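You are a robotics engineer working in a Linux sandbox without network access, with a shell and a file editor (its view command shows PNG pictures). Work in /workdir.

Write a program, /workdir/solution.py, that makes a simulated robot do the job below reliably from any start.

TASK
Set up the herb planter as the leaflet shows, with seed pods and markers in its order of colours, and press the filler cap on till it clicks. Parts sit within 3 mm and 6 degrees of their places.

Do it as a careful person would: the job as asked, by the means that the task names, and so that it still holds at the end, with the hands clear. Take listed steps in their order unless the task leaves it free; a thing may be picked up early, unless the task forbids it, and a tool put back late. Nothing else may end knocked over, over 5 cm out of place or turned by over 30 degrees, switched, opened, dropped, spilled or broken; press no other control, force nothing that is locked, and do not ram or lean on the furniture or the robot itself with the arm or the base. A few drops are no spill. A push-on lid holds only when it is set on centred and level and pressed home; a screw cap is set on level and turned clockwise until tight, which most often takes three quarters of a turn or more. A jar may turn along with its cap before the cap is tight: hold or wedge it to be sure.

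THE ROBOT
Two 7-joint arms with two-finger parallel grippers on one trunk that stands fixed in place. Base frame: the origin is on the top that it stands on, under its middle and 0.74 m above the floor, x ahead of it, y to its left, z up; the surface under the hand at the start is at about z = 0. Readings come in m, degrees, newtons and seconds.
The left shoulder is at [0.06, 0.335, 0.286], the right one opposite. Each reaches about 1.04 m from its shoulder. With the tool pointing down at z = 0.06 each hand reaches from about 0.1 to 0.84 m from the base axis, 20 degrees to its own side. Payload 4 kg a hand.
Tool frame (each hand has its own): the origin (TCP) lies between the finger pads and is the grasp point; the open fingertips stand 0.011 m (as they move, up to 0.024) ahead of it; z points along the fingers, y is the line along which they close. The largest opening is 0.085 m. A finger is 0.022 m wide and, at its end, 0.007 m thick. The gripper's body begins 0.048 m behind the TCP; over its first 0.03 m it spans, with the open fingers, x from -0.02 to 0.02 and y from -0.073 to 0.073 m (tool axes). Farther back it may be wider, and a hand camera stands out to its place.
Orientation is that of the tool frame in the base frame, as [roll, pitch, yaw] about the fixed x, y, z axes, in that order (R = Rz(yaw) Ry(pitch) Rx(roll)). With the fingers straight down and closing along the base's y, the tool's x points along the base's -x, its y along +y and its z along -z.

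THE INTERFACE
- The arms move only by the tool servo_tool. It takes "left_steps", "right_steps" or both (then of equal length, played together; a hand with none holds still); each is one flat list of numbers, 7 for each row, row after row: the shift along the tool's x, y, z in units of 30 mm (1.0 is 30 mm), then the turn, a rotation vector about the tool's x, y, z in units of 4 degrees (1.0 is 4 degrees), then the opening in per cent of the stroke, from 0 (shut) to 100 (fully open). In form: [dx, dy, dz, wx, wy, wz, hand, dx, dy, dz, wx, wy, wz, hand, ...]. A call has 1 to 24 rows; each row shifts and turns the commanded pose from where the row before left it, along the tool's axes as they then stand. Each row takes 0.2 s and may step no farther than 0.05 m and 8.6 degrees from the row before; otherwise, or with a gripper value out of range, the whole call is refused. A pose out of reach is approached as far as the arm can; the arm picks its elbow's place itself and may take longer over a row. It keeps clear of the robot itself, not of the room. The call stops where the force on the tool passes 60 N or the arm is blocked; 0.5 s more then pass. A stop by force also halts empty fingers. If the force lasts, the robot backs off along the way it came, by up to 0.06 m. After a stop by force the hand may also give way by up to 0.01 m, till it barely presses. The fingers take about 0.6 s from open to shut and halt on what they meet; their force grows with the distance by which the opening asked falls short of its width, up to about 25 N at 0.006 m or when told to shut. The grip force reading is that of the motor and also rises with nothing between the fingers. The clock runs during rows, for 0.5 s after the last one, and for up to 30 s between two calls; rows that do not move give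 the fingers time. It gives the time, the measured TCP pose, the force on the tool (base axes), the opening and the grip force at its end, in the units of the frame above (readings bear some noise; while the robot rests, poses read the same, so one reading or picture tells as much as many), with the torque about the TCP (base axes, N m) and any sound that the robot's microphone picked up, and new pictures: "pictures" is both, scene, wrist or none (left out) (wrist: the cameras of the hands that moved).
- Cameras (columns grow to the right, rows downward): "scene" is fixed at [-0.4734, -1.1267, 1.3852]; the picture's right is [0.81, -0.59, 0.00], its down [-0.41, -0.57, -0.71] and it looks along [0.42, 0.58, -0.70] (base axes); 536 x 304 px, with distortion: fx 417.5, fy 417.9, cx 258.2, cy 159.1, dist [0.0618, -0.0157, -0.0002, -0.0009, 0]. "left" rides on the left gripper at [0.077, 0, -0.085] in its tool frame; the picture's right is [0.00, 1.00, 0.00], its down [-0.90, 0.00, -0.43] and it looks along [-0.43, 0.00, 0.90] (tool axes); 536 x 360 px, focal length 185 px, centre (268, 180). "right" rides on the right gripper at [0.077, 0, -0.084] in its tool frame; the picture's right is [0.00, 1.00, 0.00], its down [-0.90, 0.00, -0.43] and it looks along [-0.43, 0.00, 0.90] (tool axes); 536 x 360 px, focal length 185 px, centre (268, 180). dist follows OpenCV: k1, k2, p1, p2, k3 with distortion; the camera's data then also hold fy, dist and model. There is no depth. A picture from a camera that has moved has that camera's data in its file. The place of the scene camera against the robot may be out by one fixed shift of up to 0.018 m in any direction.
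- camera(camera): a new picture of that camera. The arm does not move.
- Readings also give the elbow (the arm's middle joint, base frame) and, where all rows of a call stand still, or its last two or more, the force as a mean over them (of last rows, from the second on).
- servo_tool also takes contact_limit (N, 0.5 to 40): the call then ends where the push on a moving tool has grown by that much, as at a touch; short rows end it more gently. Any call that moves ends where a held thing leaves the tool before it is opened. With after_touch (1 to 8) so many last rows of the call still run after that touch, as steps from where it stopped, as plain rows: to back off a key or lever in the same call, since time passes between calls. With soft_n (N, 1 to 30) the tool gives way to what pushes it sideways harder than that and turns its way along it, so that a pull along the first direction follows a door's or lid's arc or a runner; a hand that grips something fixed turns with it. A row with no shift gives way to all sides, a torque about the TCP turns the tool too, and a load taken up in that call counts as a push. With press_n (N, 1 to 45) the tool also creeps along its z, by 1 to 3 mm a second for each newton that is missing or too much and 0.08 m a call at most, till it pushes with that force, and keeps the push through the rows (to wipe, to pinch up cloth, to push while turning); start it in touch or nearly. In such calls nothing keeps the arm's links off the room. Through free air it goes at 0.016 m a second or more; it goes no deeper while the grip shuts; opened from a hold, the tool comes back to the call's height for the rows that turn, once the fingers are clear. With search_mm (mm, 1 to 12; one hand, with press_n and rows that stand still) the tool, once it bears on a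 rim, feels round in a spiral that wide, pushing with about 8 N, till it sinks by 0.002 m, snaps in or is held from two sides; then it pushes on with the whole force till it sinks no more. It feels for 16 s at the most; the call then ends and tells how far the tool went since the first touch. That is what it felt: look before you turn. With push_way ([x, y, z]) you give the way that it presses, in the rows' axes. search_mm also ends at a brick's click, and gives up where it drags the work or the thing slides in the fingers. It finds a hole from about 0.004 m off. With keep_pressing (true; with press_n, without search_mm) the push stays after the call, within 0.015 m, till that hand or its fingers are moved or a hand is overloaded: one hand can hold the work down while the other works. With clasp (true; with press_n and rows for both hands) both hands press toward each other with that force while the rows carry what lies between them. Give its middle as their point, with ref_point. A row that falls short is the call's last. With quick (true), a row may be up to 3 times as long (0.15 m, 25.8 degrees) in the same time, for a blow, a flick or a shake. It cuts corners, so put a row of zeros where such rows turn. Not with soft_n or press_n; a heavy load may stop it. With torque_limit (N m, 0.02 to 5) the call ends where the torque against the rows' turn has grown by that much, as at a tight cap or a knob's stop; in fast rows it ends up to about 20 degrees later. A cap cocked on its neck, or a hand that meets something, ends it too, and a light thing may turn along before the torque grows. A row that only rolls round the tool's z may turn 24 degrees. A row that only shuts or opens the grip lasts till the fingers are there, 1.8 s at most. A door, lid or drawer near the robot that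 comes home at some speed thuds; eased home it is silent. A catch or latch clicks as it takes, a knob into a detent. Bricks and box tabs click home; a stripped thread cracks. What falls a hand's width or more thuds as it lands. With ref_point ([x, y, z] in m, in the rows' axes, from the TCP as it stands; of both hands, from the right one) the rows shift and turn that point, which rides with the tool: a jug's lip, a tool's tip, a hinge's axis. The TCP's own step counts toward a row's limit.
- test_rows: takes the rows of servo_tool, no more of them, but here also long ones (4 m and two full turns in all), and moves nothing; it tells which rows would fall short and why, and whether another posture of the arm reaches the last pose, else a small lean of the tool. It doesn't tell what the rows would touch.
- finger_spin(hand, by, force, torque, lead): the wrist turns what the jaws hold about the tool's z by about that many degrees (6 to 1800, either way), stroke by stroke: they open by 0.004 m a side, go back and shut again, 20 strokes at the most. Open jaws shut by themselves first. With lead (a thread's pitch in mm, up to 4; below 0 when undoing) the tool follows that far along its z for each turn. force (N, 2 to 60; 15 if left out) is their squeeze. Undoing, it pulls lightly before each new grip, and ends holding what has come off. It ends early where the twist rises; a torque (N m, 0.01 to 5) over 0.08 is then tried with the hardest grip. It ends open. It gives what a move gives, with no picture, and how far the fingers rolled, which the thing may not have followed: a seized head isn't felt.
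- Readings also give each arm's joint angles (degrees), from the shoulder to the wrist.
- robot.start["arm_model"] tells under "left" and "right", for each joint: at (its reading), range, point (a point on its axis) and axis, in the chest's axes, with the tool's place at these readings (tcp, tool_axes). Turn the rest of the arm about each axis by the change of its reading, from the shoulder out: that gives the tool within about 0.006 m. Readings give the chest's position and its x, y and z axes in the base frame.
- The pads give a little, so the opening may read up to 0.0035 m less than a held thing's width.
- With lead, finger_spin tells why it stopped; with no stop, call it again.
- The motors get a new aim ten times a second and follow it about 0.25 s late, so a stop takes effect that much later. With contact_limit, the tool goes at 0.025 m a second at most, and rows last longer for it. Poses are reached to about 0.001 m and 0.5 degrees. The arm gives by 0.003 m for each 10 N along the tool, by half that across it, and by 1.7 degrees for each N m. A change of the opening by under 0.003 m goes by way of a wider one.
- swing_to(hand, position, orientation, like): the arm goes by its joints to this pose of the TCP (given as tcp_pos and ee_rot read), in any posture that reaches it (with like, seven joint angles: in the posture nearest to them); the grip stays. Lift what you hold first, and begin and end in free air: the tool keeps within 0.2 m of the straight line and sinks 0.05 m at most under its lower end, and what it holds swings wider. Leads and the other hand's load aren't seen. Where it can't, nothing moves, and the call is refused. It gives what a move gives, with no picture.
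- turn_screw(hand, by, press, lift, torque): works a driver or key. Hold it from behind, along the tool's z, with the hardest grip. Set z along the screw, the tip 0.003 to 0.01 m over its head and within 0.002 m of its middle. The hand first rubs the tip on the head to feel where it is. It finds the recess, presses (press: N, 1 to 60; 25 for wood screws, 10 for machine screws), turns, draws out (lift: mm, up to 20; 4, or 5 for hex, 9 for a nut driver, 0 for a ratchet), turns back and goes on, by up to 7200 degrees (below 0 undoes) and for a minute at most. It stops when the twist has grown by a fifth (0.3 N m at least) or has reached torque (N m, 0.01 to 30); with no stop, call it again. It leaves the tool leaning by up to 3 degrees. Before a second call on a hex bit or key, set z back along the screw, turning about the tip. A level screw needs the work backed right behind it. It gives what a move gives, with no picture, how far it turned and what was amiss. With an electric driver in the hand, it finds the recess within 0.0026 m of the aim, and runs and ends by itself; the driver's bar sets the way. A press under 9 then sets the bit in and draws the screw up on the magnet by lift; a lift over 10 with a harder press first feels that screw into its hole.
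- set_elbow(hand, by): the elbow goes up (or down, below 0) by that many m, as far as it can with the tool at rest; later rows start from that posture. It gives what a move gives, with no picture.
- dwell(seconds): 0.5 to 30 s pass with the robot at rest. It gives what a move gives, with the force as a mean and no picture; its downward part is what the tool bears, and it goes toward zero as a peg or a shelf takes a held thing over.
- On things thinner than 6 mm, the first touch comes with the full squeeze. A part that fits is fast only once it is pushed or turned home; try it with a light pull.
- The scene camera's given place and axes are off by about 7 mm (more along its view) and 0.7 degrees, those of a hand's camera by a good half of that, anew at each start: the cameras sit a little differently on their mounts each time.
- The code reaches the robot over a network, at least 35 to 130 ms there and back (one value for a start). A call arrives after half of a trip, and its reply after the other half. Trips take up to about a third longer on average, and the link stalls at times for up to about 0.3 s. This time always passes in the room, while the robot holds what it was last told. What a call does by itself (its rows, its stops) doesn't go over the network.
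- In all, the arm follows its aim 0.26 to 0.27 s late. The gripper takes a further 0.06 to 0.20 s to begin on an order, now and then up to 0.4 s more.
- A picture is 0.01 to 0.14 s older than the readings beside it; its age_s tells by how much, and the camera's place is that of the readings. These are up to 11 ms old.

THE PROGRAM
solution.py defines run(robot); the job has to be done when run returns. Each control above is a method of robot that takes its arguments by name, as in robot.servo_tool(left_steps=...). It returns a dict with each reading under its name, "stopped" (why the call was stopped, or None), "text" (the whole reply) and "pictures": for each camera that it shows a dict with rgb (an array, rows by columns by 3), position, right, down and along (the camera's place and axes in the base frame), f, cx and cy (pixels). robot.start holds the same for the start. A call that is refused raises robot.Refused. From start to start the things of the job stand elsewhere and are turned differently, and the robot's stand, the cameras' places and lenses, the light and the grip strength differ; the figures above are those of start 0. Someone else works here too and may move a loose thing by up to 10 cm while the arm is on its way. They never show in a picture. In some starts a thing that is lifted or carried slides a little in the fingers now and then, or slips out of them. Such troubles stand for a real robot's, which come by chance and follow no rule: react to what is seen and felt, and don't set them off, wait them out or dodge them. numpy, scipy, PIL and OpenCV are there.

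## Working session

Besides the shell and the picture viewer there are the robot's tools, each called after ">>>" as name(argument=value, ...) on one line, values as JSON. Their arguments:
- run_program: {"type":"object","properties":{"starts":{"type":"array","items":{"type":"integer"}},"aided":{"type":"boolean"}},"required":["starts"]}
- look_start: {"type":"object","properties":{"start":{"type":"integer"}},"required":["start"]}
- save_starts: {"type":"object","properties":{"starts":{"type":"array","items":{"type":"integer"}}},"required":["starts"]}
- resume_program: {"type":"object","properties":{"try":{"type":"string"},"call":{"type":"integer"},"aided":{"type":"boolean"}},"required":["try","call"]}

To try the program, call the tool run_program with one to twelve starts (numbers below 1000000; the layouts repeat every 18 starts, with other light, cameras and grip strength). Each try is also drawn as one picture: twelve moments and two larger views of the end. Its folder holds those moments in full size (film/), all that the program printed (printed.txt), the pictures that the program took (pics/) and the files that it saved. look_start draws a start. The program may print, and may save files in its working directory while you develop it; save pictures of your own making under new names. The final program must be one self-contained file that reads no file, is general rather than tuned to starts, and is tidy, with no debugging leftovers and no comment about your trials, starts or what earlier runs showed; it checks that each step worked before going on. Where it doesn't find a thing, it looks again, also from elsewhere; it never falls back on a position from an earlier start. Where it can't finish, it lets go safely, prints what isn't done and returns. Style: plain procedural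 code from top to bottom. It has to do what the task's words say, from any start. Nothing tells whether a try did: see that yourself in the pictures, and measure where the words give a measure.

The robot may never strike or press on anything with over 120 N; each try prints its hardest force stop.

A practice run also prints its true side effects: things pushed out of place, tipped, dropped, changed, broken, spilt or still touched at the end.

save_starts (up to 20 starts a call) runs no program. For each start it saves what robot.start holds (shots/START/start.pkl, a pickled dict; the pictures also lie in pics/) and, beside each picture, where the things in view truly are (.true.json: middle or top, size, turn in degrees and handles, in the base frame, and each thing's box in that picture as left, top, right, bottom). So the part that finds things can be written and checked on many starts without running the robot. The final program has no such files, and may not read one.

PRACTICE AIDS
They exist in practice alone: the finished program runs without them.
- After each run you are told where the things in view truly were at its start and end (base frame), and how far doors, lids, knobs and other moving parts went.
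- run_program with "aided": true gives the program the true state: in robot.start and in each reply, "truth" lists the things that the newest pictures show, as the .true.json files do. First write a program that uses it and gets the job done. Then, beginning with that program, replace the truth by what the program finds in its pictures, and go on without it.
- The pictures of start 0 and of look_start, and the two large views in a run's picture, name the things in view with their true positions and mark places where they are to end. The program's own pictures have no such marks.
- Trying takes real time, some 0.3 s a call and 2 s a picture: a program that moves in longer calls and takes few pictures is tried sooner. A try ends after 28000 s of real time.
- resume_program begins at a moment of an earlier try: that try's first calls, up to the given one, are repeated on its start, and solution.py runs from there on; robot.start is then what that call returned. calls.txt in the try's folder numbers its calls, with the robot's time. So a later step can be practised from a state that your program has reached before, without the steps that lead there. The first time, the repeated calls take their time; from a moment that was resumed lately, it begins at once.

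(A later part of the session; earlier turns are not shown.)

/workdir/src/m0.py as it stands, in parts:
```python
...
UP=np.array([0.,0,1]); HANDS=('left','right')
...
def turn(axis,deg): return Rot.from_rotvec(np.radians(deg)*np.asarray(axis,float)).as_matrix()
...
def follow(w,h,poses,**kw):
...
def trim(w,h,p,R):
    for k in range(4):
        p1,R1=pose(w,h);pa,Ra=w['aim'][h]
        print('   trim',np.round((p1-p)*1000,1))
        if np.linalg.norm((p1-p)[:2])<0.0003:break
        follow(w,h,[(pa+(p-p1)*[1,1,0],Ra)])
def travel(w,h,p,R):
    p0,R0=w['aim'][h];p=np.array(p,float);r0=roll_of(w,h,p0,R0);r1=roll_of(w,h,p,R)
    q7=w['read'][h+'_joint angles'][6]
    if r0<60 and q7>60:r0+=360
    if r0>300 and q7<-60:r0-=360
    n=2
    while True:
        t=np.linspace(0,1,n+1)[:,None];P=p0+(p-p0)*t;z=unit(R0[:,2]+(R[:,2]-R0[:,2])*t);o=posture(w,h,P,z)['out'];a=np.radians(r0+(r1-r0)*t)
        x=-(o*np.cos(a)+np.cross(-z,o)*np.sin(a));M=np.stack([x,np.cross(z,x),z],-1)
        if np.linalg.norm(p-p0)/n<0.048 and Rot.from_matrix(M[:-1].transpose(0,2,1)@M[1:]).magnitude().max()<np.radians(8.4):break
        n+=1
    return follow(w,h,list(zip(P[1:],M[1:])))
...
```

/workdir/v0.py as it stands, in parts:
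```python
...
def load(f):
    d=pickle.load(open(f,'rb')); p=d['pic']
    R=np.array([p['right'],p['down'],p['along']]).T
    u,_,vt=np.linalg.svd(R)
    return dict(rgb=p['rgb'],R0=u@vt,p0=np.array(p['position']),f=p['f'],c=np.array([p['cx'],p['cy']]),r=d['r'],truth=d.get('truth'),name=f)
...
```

```bash
cd /workdir && wc -l solution.py src/m0.py && tail -n +$(( $(wc -l < src/m0.py) + 1 )) solution.py; cat v0.py; cat mont.py
```

```text
  134 solution.py
   83 src/m0.py
  217 total
TC=np.array([0.3163,-0.023]);TY=-89.86
def D(x,y): return TC+turn(UP,TY)[:2,:2]@[x,y]
def run(robot):
    w=begin(robot)
    def pick(h,xy,ztip,wd,yaw,gap):
        print('PICK',xy);R=down(yaw);p=np.r_[xy,ztip+tip(wd)];w['gap'][h]=gap
        travel(w,h,[*xy,0.17],R)
        if h=='left' and swivel(w,h)>5:set_swivel(w,h,-20)
        go(w,h,p+[0,0,0.03],R);go(w,h,p,R,step=0.01);trim(w,h,p,R)
        w['gap'][h]=0;rest(w,h);go(w,h,p+[0,0,0.02],R,step=0.01);go(w,h,[*xy,0.19],R);rest(w,h,4)
    def put(h,xy,ztip,wd,yaw,clear,name,lim=4):
        print('PUT',name);R=down(yaw);p=np.r_[xy,ztip+tip(wd)]
        travel(w,h,[*xy,0.19],R);go(w,h,p+[0,0,clear+0.015],R);snap(w,h,'over_'+name);go(w,h,p+[0,0,clear],R,step=0.005);trim(w,h,p+[0,0,clear],R)
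        go(w,h,w['aim'][h][0]-[0,0,clear+0.008],step=0.003,contact_limit=lim);print('   dz',(pose(w,h)[0]-p)*1000);rest(w,h,4)
    def release(h,gap,name):
        w['gap'][h]=gap;rest(w,h);p,R=w['aim'][h];go(w,h,p+[0,0,0.03],step=0.01);go(w,h,[*p[:2],0.17]);snap(w,h,'done_'+name)
    travel(w,'right',[0.35,-0.5,0.3],down(-120))
    h='left';print(swivel(w,h))
    travel(w,h,[0.38,0.33,0.25],down(-60))
    p,R=w['aim'][h];print('ROLL');follow(w,h,[(p,R@turn(UP,20*k)) for k in range(1,6)]);follow(w,h,[(p,R@turn(UP,100-20*k)) for k in range(1,6)])
    set_swivel(w,h,-25)
    pick(h,[0.3017,0.2261],0.016,0.008,-91.07,0.035);snap(w,h,'hold_deck')
    put(h,TC,0.069,0.008,-179.86,0.010,'deck');release(h,0.03,'deck')
    pick(h,[0.508,0.266],0.009,0.028,-90,0.05)
    put(h,D(0.075,0.038),0.064+0.003,0.028,-90,0.009,'cap')
    for f in(8,14,20,28):
        r=rest(w,h,6,press_n=f);w['aim'][h]=pose(w,h)
    release(h,0.04,'cap')
    pick(h,[0.336,0.494],0.060,0.014,-90,0.04)
    put(h,D(-0.075,0.040),0.064+0.010,0.014,-90,0.054,'gauge');release(h,0.025,'gauge')
    travel(w,h,[0.45,0.42,0.33],down(-60))
    h='right'
    pick(h,[0.149,0.023],0.050,0.040,0,0.07)
    put(h,D(-0.108,0.004),0.064+0.004,0.040,-90,0.05,'cup');release(h,0.05,'cup')
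    pick(h,[0.333,-0.338],0.067,0.035,-90,0.06)
    put(h,D(-0.108,0.004),0.064+0.0155,0.035,-90,0.06,'pod');release(h,0.045,'pod')
    pick(h,[0.269,0.323],0.035,0.004,-91,0.03);snap(w,h,'hold_marker')
    travel(w,h,[0.36,0.1,0.24],down(0))
    travel(w,'left',[0.40,0.36,0.28],down(-90,25));go(w,'left',[0.36,0.23,0.25],down(-90,45));snap(w,'left','side0')
    travel(w,h,[0.36,0.1,0.24],down(-90));snap(w,'left','side1')
    travel(w,h,[0.36,0.0,0.14],down(0));snap(w,'left','side2')
    travel(w,h,[0.36,0.0,0.2],down(-90))
    go(w,'left',[0.40,0.36,0.28],down(-90,25));travel(w,'left',[0.45,0.42,0.33],down(-60))
    put(h,D(-0.108,-0.039),0.064+0.027,0.004,-89.86,0.017,'marker');release(h,0.012,'marker')
    pick(h,[0.504,-0.511],0.020,0.0475,-90,0.075)
    put(h,D(-0.108,0.004),0.064+0.0225,0.0475,-45,0.028,'dome');release(h,0.054,'dome')
    for i,(yaw,lean,x,y,z) in enumerate([(0,0,0.36,-0.02,0.2),(0,-20,0.40,-0.02,0.17),(0,20,0.32,-0.02,0.2),(-90,0,0.316,-0.1,0.18),(-90,20,0.316,-0.1,0.18),(-90,-20,0.316,-0.1,0.16),(-180,0,0.26,-0.02,0.18),(-180,20,0.3,-0.02,0.18),(-180,-20,0.23,-0.02,0.16)]):
        w['gap'][h]=0.085;travel(w,h,[x,y,z],down(yaw,lean));rest(w,h);snap(w,h,'end%d'%i)
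    print('TOUCH');w['gap'][h]=0
    travel(w,h,[*D(0.075,-0.01),0.2],down(-90));go(w,h,[*D(0.075,-0.012),0.1]);go(w,h,[*D(0.075,-0.012),0.08],step=0.002,contact_limit=2);rest(w,h,4);go(w,h,[*D(0.075,-0.012),0.2])
    travel(w,h,[0.22,-0.03,0.2],down(-90));go(w,h,[0.22,-0.03,0.035]);go(w,h,[0.22,-0.03,0.015],step=0.002,contact_limit=2);rest(w,h,4);go(w,h,[0.22,-0.03,0.2])
import numpy as np, cv2, pickle, glob
from scipy.spatial.transform import Rotation as Rot
from scipy.ndimage import map_coordinates
from scipy.optimize import least_squares
np.set_printoptions(precision=4,suppress=True,linewidth=200)
def load(f):
    d=pickle.load(open(f,'rb')); p=d['pic']
    R=np.array([p['right'],p['down'],p['along']]).T
    u,_,vt=np.linalg.svd(R)
    return dict(rgb=p['rgb'],R0=u@vt,p0=np.array(p['position']),f=p['f'],c=np.array([p['cx'],p['cy']]),r=d['r'],truth=d.get('truth'),name=f)
def cam(v,m=np.zeros(6)):
    v=dict(v); v['p']=v['p0']+v['R0']@m[:3]; v['R']=v['R0']@Rot.from_rotvec(m[3:6]).as_matrix()
    if len(m)>6: v['f']=v['f']*(1+m[6])
    if len(m)>7: v['k']=m[7]
    return v
def proj(v,P):
    q=(P-v['p'])@v['R']
    x=q[...,:2]/q[...,2:]
    if 'k' in v: x=x*(1+v['k']*(x**2).sum(-1,keepdims=True))
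    return x*v['f']+v['c']-0.5
def ortho(v,O,ex,ey,w,h,res):
    i,j=np.meshgrid(np.arange(w)-w/2+.5,np.arange(h)-h/2+.5)
    P=np.array(O)+i[...,None]*res*np.array(ex)+j[...,None]*res*np.array(ey)
    uv=proj(v,P).astype(np.float32)
    return cv2.remap(v['rgb'][...,::-1],uv[...,0],uv[...,1],cv2.INTER_CUBIC)
def grid(im,res,step=0.01):
    im=im.copy();h,w=im.shape[:2];s=step/res
    for k in range(-40,41):
        x=int(round(w/2+k*s-.5));y=int(round(h/2+k*s-.5))
        for xx in ([x] if 0<=x<w else []):
            im[:8,xx]=(255,0,255);im[-8:,xx]=(255,0,255);im[::8,xx]=(255,0,255) if k%5==0 else (255,255,0)
            if k%2==0: cv2.putText(im,str(int(round(k*step*1000))),(xx-10,20),0,0.4,(255,0,255))
        for yy in ([y] if 0<=y<h else []):
            im[yy,:8]=(255,0,255);im[yy,::8]=(255,0,255) if k%5==0 else (255,255,0)
            if k%2==0: cv2.putText(im,str(int(round(-k*step*1000))),(10,yy+4),0,0.4,(255,0,255))
    return im
def circle(c,r,n):
    a=np.arange(n)*2*np.pi/n
    e=np.c_[np.cos(a),np.sin(a),0*a]
    return np.array(c)+r*e, e
def rect(c,hx,hy,step):
    P=[];N=[]
    for s in(-1,1):
        for t in np.linspace(-1,1,int(2*hx/step)+2)[1:-1]: P.append([t*hx,s*hy,0]);N.append([0,s,0])
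        for t in np.linspace(-1,1,int(2*hy/step)+2)[1:-1]: P.append([s*hx,t*hy,0]);N.append([s,0,0])
    return np.array(P)+c,np.array(N,float)
def normals(v,P,N,Z):
    T=np.cross(N,Z)
    uv=proj(v,P);t=proj(v,P+1e-4*T)-uv;n=np.c_[t[:,1],-t[:,0]];n/=np.linalg.norm(n,axis=1,keepdims=True)
    n*=np.sign(((proj(v,P+1e-4*N)-uv)*n).sum(1))[:,None]
    return uv,n
def search(img,uv,n,L,pol=1):
    s=np.arange(-L-1,L+1.01,0.25);t=np.c_[-n[:,1],n[:,0]]
    pr=0
    for k in(-1,0,1):
        q=uv[:,None]+s[None,:,None]*n[:,None]+k*t[:,None]
        pr=pr+cv2.remap(img,q[...,0].astype(np.float32),q[...,1].astype(np.float32),cv2.INTER_CUBIC)/3
    g=(pr[:,4:]-pr[:,:-4]);g=np.abs(g) if pol==0 else g*pol
    s=s[2:-2]
    i=np.argmax(g[:,1:-1]*np.exp(-0.5*(s[1:-1]/(L*1.2))**2),1)+1;j=np.arange(len(i))
    a,b,c=g[j,i-1],g[j,i],g[j,i+1]
    d=s[i]+0.25*np.clip(0.5*(a-c)/np.minimum(a-2*b+c,-1e-6),-1,1)
    ok=(uv[:,0]>4)&(uv[:,0]<531)&(uv[:,1]>4)&(uv[:,1]<355)
    return d,b*ok
def handmask(rgb):
    m=np.zeros(rgb.shape[:2],np.uint8)
    poly=np.array([[0,360],[95,262],[150,255],[186,205],[210,205],[210,260],[195,300],[220,298],[320,298],[341,300],[326,260],[326,205],[350,205],[386,255],[441,262],[536,360]])
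    cv2.fillPoly(m,[poly],1)
    return m
def load2(f,h,m=None):
    v=load(f)
    R=Rot.from_euler('xyz',v['r'][h+'_ee_rot'],degrees=True).as_matrix()
    v['p0']=v['r'][h+'_tcp_pos']+R@[0.077,0,-0.085]
    a=np.radians(25.5);v['R0']=R@np.array([[0,1,0],[-np.cos(a),0,-np.sin(a)],[-np.sin(a),0,np.cos(a)]]).T
    v['T']=(np.array(v['r'][h+'_tcp_pos']),R)
    if m is None: m=pickle.load(open('tmp/ba_tcp_0.pkl','rb'))[0][h=='right']
    return cam(v,m)
import sys,cv2,numpy as np
def mont(files,out,cols=2,scale=1,flip=False):
    ims=[]
    for f in files:
        im=cv2.imread(f) if isinstance(f,str) else f
        if flip: im=im[::-1,::-1]
        im=cv2.resize(im,None,fx=scale,fy=scale,interpolation=cv2.INTER_CUBIC if scale>=1 else cv2.INTER_AREA)
        ims.append(im)
    h=max(i.shape[0] for i in ims);w=max(i.shape[1] for i in ims)
    rows=(len(ims)+cols-1)//cols
    M=np.zeros((rows*h,cols*w,3),np.uint8)
    for k,i in enumerate(ims):
        M[(k//cols)*h:(k//cols)*h+i.shape[0],(k%cols)*w:(k%cols)*w+i.shape[1]]=i
    cv2.imwrite(out,M)
if __name__=='__main__':
    out,cols,scale,flip=sys.argv[1],int(sys.argv[2]),float(sys.argv[3]),int(sys.argv[4])
    mont(sys.argv[5:],out,cols,scale,flip)
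```

```bash
cd /workdir && cat runs/008_start0/printed.txt | head -40; python3 -c "
import pickle,numpy as np
s=pickle.load(open('shots/0/start.pkl','rb'))
for h in ('left','right'):
    m=s['arm_model'][h]
    print(h);print(np.round(m['at'],1));print(m['range']);print(np.round(m['axis'],3));print(np.round(m['point'],4));print(m['tool_axes'])
print(s.keys())
"
```

```text
right 4.2 n 17 err [-1.7 -2.1 -1.8] [0.3 0.2 0.1] sw 4 psi 271 q7 95.8 F [-0.2, 0.1, -0.3] w 0.0851 z 0.2982  
-4.875809233925851
left 8.7 n 37 err [  5.1 126.7  46.3] [ 1.000e-01 -4.000e-01 -1.513e+02] sw -101 psi 70 q7 -175.6 F [0.3, 0.5, -0.5] w 0.0851 z 0.2963  
ROLL
left 10.4 n 5 err [ 0.   0.1 -1.2] [ 0.2 -0.1  0.1] sw -16 psi 330 q7 -133.6 F [-0.8, 0.6, -0.5] w 0.0851 z 0.2951  
left 12.1 n 5 err [ 0.4  0.2 -1.3] [ 0.  -0.6  0.1] sw -100 psi 70 q7 -175.6 F [-0.1, 0.7, -0.1] w 0.0851 z 0.2950  
swing [  44.   18.   85.  103.  -18.   75. -227.] [26.7, 64.2, 129.8, 103.5, -51.9, 116.8, -175.3] 12.9 [-0.4 -0.1 -0.1]
PICK [0.3017, 0.2261]
left 14.2 n 23 err [ 82.4 230.  124.1] [  1.1   0.7 177.3] sw -102 psi 71 q7 -175.1 F [0.8, -0.9, 0.0] w 0.0355 z 0.2941  
left 15.0 n 23 err [ 81.6 230.6 222.7] [  1.1   0.7 176.8] sw -102 psi 71 q7 -175.3 F [-0.1, 0.3, -1.1] w 0.0355 z 0.2931  
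left 16.6 n 36 err [ 77.8 231.8 249.5] [  1.1   0.7 175.3] sw -102 psi 72 q7 -175.8 F [0.4, 0.4, -0.4] w 0.0355 z 0.2899  
   trim [ 77.8 231.8 249.5]
Traceback (most recent call last):
  File "solution.py", line 105, in run
    pick(h,[0.3017,0.2261],0.016,0.008,-91.07,0.035);snap(w,h,'hold_deck')
    ~~~~^^^^^^^^^^^^^^^^^^^^^^^^^^^^^^^^^^^^^^^^^^^^
  File "solution.py", line 92, in pick
    go(w,h,p+[0,0,0.03],R);go(w,h,p,R,step=0.01);trim(w,h,p,R)
                                                 ~~~~^^^^^^^^^
  File "solution.py", line 68, in trim
    follow(w,h,[(pa+(p-p1)*[1,1,0],Ra)])
    ~~~~~~^^^^^^^^^^^^^^^^^^^^^^^^^^^^^^
  File "solution.py", line 52, in follow
    r=w['read']=w['robot'].servo_tool(**{h+'_steps':[float(x) for row in rows[i:i+24] for x in row]},**kw)
                ~~~~~~~~~~~~~~~~~~~~~^^^^^^^^^^^^^^^^^^^^^^^^^^^^^^^^^^^^^^^^^^^^^^^^^^^^^^^^^^^^^^^^^^^^^
Refused: row 1 steps farther than a row can; nothing moved
left
[  -5.1    9.9   28.3   94.9   -4.8   76.4 -145.8]
[[-175.0, 175.0], [-126.0, 126.0], [-175.0, 175.0], [2.0, 145.0], [-175.0, 175.0], [-117.0, 117.0], [-175.0, 175.0]]
[[ 0.     0.    -1.   ]
 [-0.088  0.996  0.   ]
 [ 0.172  0.015  0.985]
 [-0.543  0.836  0.082]
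 [ 0.804  0.546 -0.236]
 [-0.561  0.828 -0.   ]
 [ 0.    -0.    -1.   ]]
[[ 0.06    0.33   -0.1283]
 [ 0.0595  0.3354  0.    ]
 [ 0.0951  0.3449  0.2073]
 [ 0.1348  0.3428  0.414 ]
 [ 0.3058  0.4512  0.3643]
 [ 0.3911  0.5088  0.3393]
 [ 0.3912  0.5086  0.1719]]
[[-1.0, -0.0001, -0.0001], [-0.0001, 1.0, -0.0001], [0.0001, -0.0001, -1.0]]
right
[ 49.7  22.2   3.   75.7  -1.2  82.2 133.3]
[[-175.0, 175.0], [-126.0, 126.0], [-175.0, 175.0], [2.0, 145.0], [-175.0, 175.0], [-117.0, 117.0], [-175.0, 175.0]]
[[ 0.     0.     1.   ]
 [-0.762  0.647  0.   ]
 [-0.244 -0.288 -0.926]
 [-0.73   0.684 -0.02 ]
 [-0.679 -0.721  0.136]
 [-0.728  0.686  0.   ]
 [-0.    -0.     1.   ]]
[[ 0.06   -0.33   -0.1283]
 [ 0.0641 -0.3335  0.    ]
 [ 0.1203 -0.2771  0.1949]
 [ 0.1671 -0.2122  0.3896]
 [ 0.304  -0.0575  0.361 ]
 [ 0.3758  0.019   0.3466]
 [ 0.3757  0.0191  0.1791]]
[[-1.0, 0.0, -0.0002], [0.0, 1.0, 0.0001], [0.0002, 0.0001, -1.0]]
dict_keys(['stopped', 'text', 't', 'left_tcp_pos', 'left_ee_rot', 'left_force', 'left_wrist_torque', 'left_gripper_width', 'left_grip_force', 'left_joint angles', 'left_elbow', 'right_tcp_pos', 'right_ee_rot', 'right_force', 'right_wrist_torque', 'right_gripper_width', 'right_grip_force', 'right_joint angles', 'right_elbow', 'chest position', 'chest axes', 'pictures', 'arm_model'])
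```

View /workdir/start0/pics/000_scene.png

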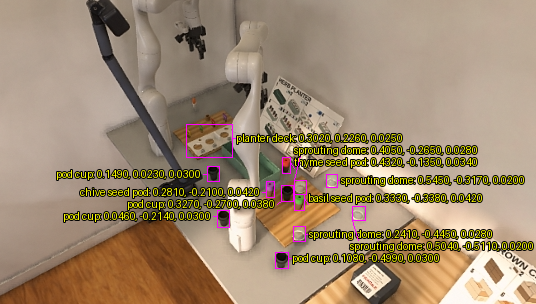

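```bash
cd /workdir && tail -n +$(( $(wc -l < src/m0.py) + 1 )) solution.py > src/t_phys.py && python3 - <<'E'
s=open('src/m0.py').read()
s=s.replace("""    if r0<60 and q7>60:r0+=360
    if r0>300 and q7<-60:r0-=360
""","""    sg=-np.sign(w['arm'][h]['axis'][6]@w['arm'][h]['R'][:,2])
    r0+=360*np.round((180+sg*q7-r0)/360)
""")
s=s.replace("if np.linalg.norm((p1-p)[:2])<0.0003:break","if not 0.0003<np.linalg.norm((p1-p)[:2])<0.006:break")
open('src/m0.py','w').write(s)
t=open('src/t_phys.py').read()
t=t.replace("""    p,R=w['aim'][h];print('ROLL');follow(w,h,[(p,R@turn(UP,20*k)) for k in range(1,6)]);follow(w,h,[(p,R@turn(UP,100-20*k)) for k in range(1,6)])
""","")
open('src/t_phys.py','w').write(t)
E
cat src/m0.py src/t_phys.py > solution.py
```

```text
(no output)
```

>>> run_program(starts=[0], aided=true)

```text
start 0: the program ran to its end; ended at 291 s after 223 calls; force stops 0; side effects: none; picture: runs/009_start0/film.png
truly, at the start (base frame, m): planter deck middle [0.302, 0.226, 0.025], turned -1.0 degrees; pod cup middle [0.108, -0.499, 0.03], turned 29.0 degrees; basil seed pod middle [0.333, -0.338, 0.042], turned 68.0 degrees; sprouting dome middle [0.241, -0.445, 0.028], turned -80.0 degrees; basil marker middle [0.269, 0.323, 0.03], turned -91.0 degrees; pod cup middle [0.046, -0.214, 0.03], turned -127.0 degrees; chive seed pod middle [0.281, -0.21, 0.042], turned 79.0 degrees; sprouting dome middle [0.545, -0.317, 0.02], turned -100.0 degrees; chive marker middle [0.409, 0.32, 0.03], turned -91.0 degrees; pod cup middle [0.149, 0.023, 0.03], turned -122.0 degrees; dill seed pod middle [0.162, -0.141, 0.034], turned 136.0 degrees; sprouting dome middle [0.504, -0.511, 0.02], turned -29.0 degrees; dill marker middle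 [0.199, 0.324, 0.03], turned -91.0 degrees; pod cup middle [0.327, -0.27, 0.038], turned -96.0 degrees; thyme seed pod middle [0.432, -0.135, 0.034], turned -42.0 degrees; sprouting dome middle [0.405, -0.265, 0.028], turned -116.0 degrees
truly, at the end (base frame, m): planter deck middle [0.316, -0.023, 0.077], turned -90.0 degrees; pod cup middle [0.108, -0.499, 0.03], turned 29.0 degrees; basil seed pod middle [0.251, -0.384, 0.024], turned 109.0 degrees; sprouting dome middle [0.241, -0.445, 0.028], turned -80.0 degrees; basil marker middle [0.277, 0.084, 0.087], turned -90.0 degrees; pod cup middle [0.046, -0.214, 0.03], turned -127.0 degrees; chive seed pod middle [0.281, -0.21, 0.042], turned 79.0 degrees; sprouting dome middle [0.545, -0.317, 0.02], turned -100.0 degrees; pod cup middle [0.321, 0.086, 0.049], turned 138.0 degrees; dill seed pod middle [0.162, -0.141, 0.034], turned 136.0 degrees; sprouting dome middle [0.321, 0.086, 0.088], turned 16.0 degrees; pod cup middle [0.327, -0.27, 0.038], turned -96.0 degrees; thyme seed pod middle [0.432, -0.135, 0.034], turned -42.0 degrees; sprouting dome middle [0.405, -0.265, 0.028], turned -116.0 degrees; float gauge middle [0.356, 0.051, 0.056], turned 110.0 degrees; filler cap middle [0.354, -0.098, 0.07], turned -167.0 degrees
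w 0.0851 z 0.1597  
right 269.4 n 14 err [-1.6  0.5 -0.4] [ 0.1 -0.1  0. ] sw 4 psi 123 q7 -51.0 F [-0.6, 0.3, -0.4] w 0.0851 z 0.1796  
right 270.2 n 1 err [-1.6  0.4 -0.7] [ 0.1 -0.1 -0.2] sw 4 psi 123 q7 -50.7 F [0.2, 0.4, -0.4] w 0.0851 z 0.1793  
right 271.4 n 3 err [-1.6 -0.1 -0.2] [ 0.6  0.1 -0.1] sw 5 psi 145 q7 -29.4 F [-0.8, -0.3, 0.4] w 0.0851 z 0.1798  
right 272.2 n 1 err [-1.7 -0.2 -0.4] [ 0.5 -0.1  0.1] sw 5 psi 145 q7 -29.5 F [0.2, 0.1, -0.9] w 0.0851 z 0.1796  
right 274.5 n 7 err [-1.3  0.4 -0.8] [0.2 0.1 0.2] sw 6 psi 77 q7 -92.8 F [0.1, 0.4, 0.1] w 0.0851 z 0.1592  
right 275.5 n 1 err [-1.2  0.5 -0.6] [0.2 0.1 0.3] sw 6 psi 77 q7 -92.7 F [0.3, 0.0, -0.4] w 0.0851 z 0.1594  
TOUCH
right 278.7 n 13 err [ 0.6 -0.3 -0.4] [ 0.   0.2 -0.1] sw 1 psi 227 q7 49.9 F [0.1, 0.1, -0.6] w 0.0002 z 0.1996  
right 279.9 n 3 err [-0.1  0.   0.8] [0.  0.1 0. ] sw 1 psi 227 q7 51.6 F [0.7, -0.2, 0.2] w 0.0002 z 0.1008  
right 282.0 n 10 err [-0.4  0.2  8.9] [0.  0.2 0. ] sw 2 psi 227 q7 53.3 F [-0.7, -0.2, 0.0] w 0.0002 z 0.0889 stopped in row 8 (right hand): the force on the tool changed by as much as was asked; the commanded pose now lies on the row's line, as far along as the tool got {'stopped in row 8 (right hand)': "the force on the tool changed by as much as was asked; the commanded pose now lies on the row's line, as far along as the tool got"}
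right 283.4 n 4 err [0.2 0.  0. ] [-0.   0.   0.1] sw 2 psi 227 q7 53.4 F [0.3, -0.5, -0.1] w 0.0002 z 0.0889  
right 284.6 n 3 err [-1.2  1.1  0. ] [-0.2  0.1  0. ] sw 1 psi 226 q7 49.0 F [0.7, 0.2, -0.7] w 0.0002 z 0.2000  
right 285.7 n 3 err [-5.4 -3.6 -0.7] [-0.2  0.1  0.1] sw -1 psi 207 q7 28.0 F [0.3, 0.0, -0.4] w 0.0002 z 0.1993  
right 287.1 n 4 err [1.2 4.4 2. ] [ 0.   0.1 -0.1] sw -1 psi 208 q7 30.7 F [-0.6, -1.2, 1.8] w 0.0002 z 0.0370  
right 288.1 n 11 err [ 1.2  4.2 22. ] [0.1 0.1 0. ] sw -0 psi 208 q7 30.7 F [-0.9, -1.8, 2.3] w 0.0002 z 0.0370 stopped in row 2 (right hand): the force on the tool changed by as much as was asked; the commanded pose now lies on the row's line, as far along as the tool got {'stopped in row 2 (right hand)': "the force on the tool changed by as much as was asked; the commanded pose now lies on the row's line, as far along as the tool got"}
right 289.5 n 4 err [0.1 0.  0. ] [-0.1  0.  -0.1] sw -0 psi 208 q7 30.7 F [-3.3, -0.5, 0.3] w 0.0002 z 0.0370  
right 290.9 n 4 err [ 2.4 -2.1 -0.2] [0.  0.1 0. ] sw -1 psi 209 q7 29.2 F [-0.6, -0.5, -0.5] w 0.0002 z 0.1998
```

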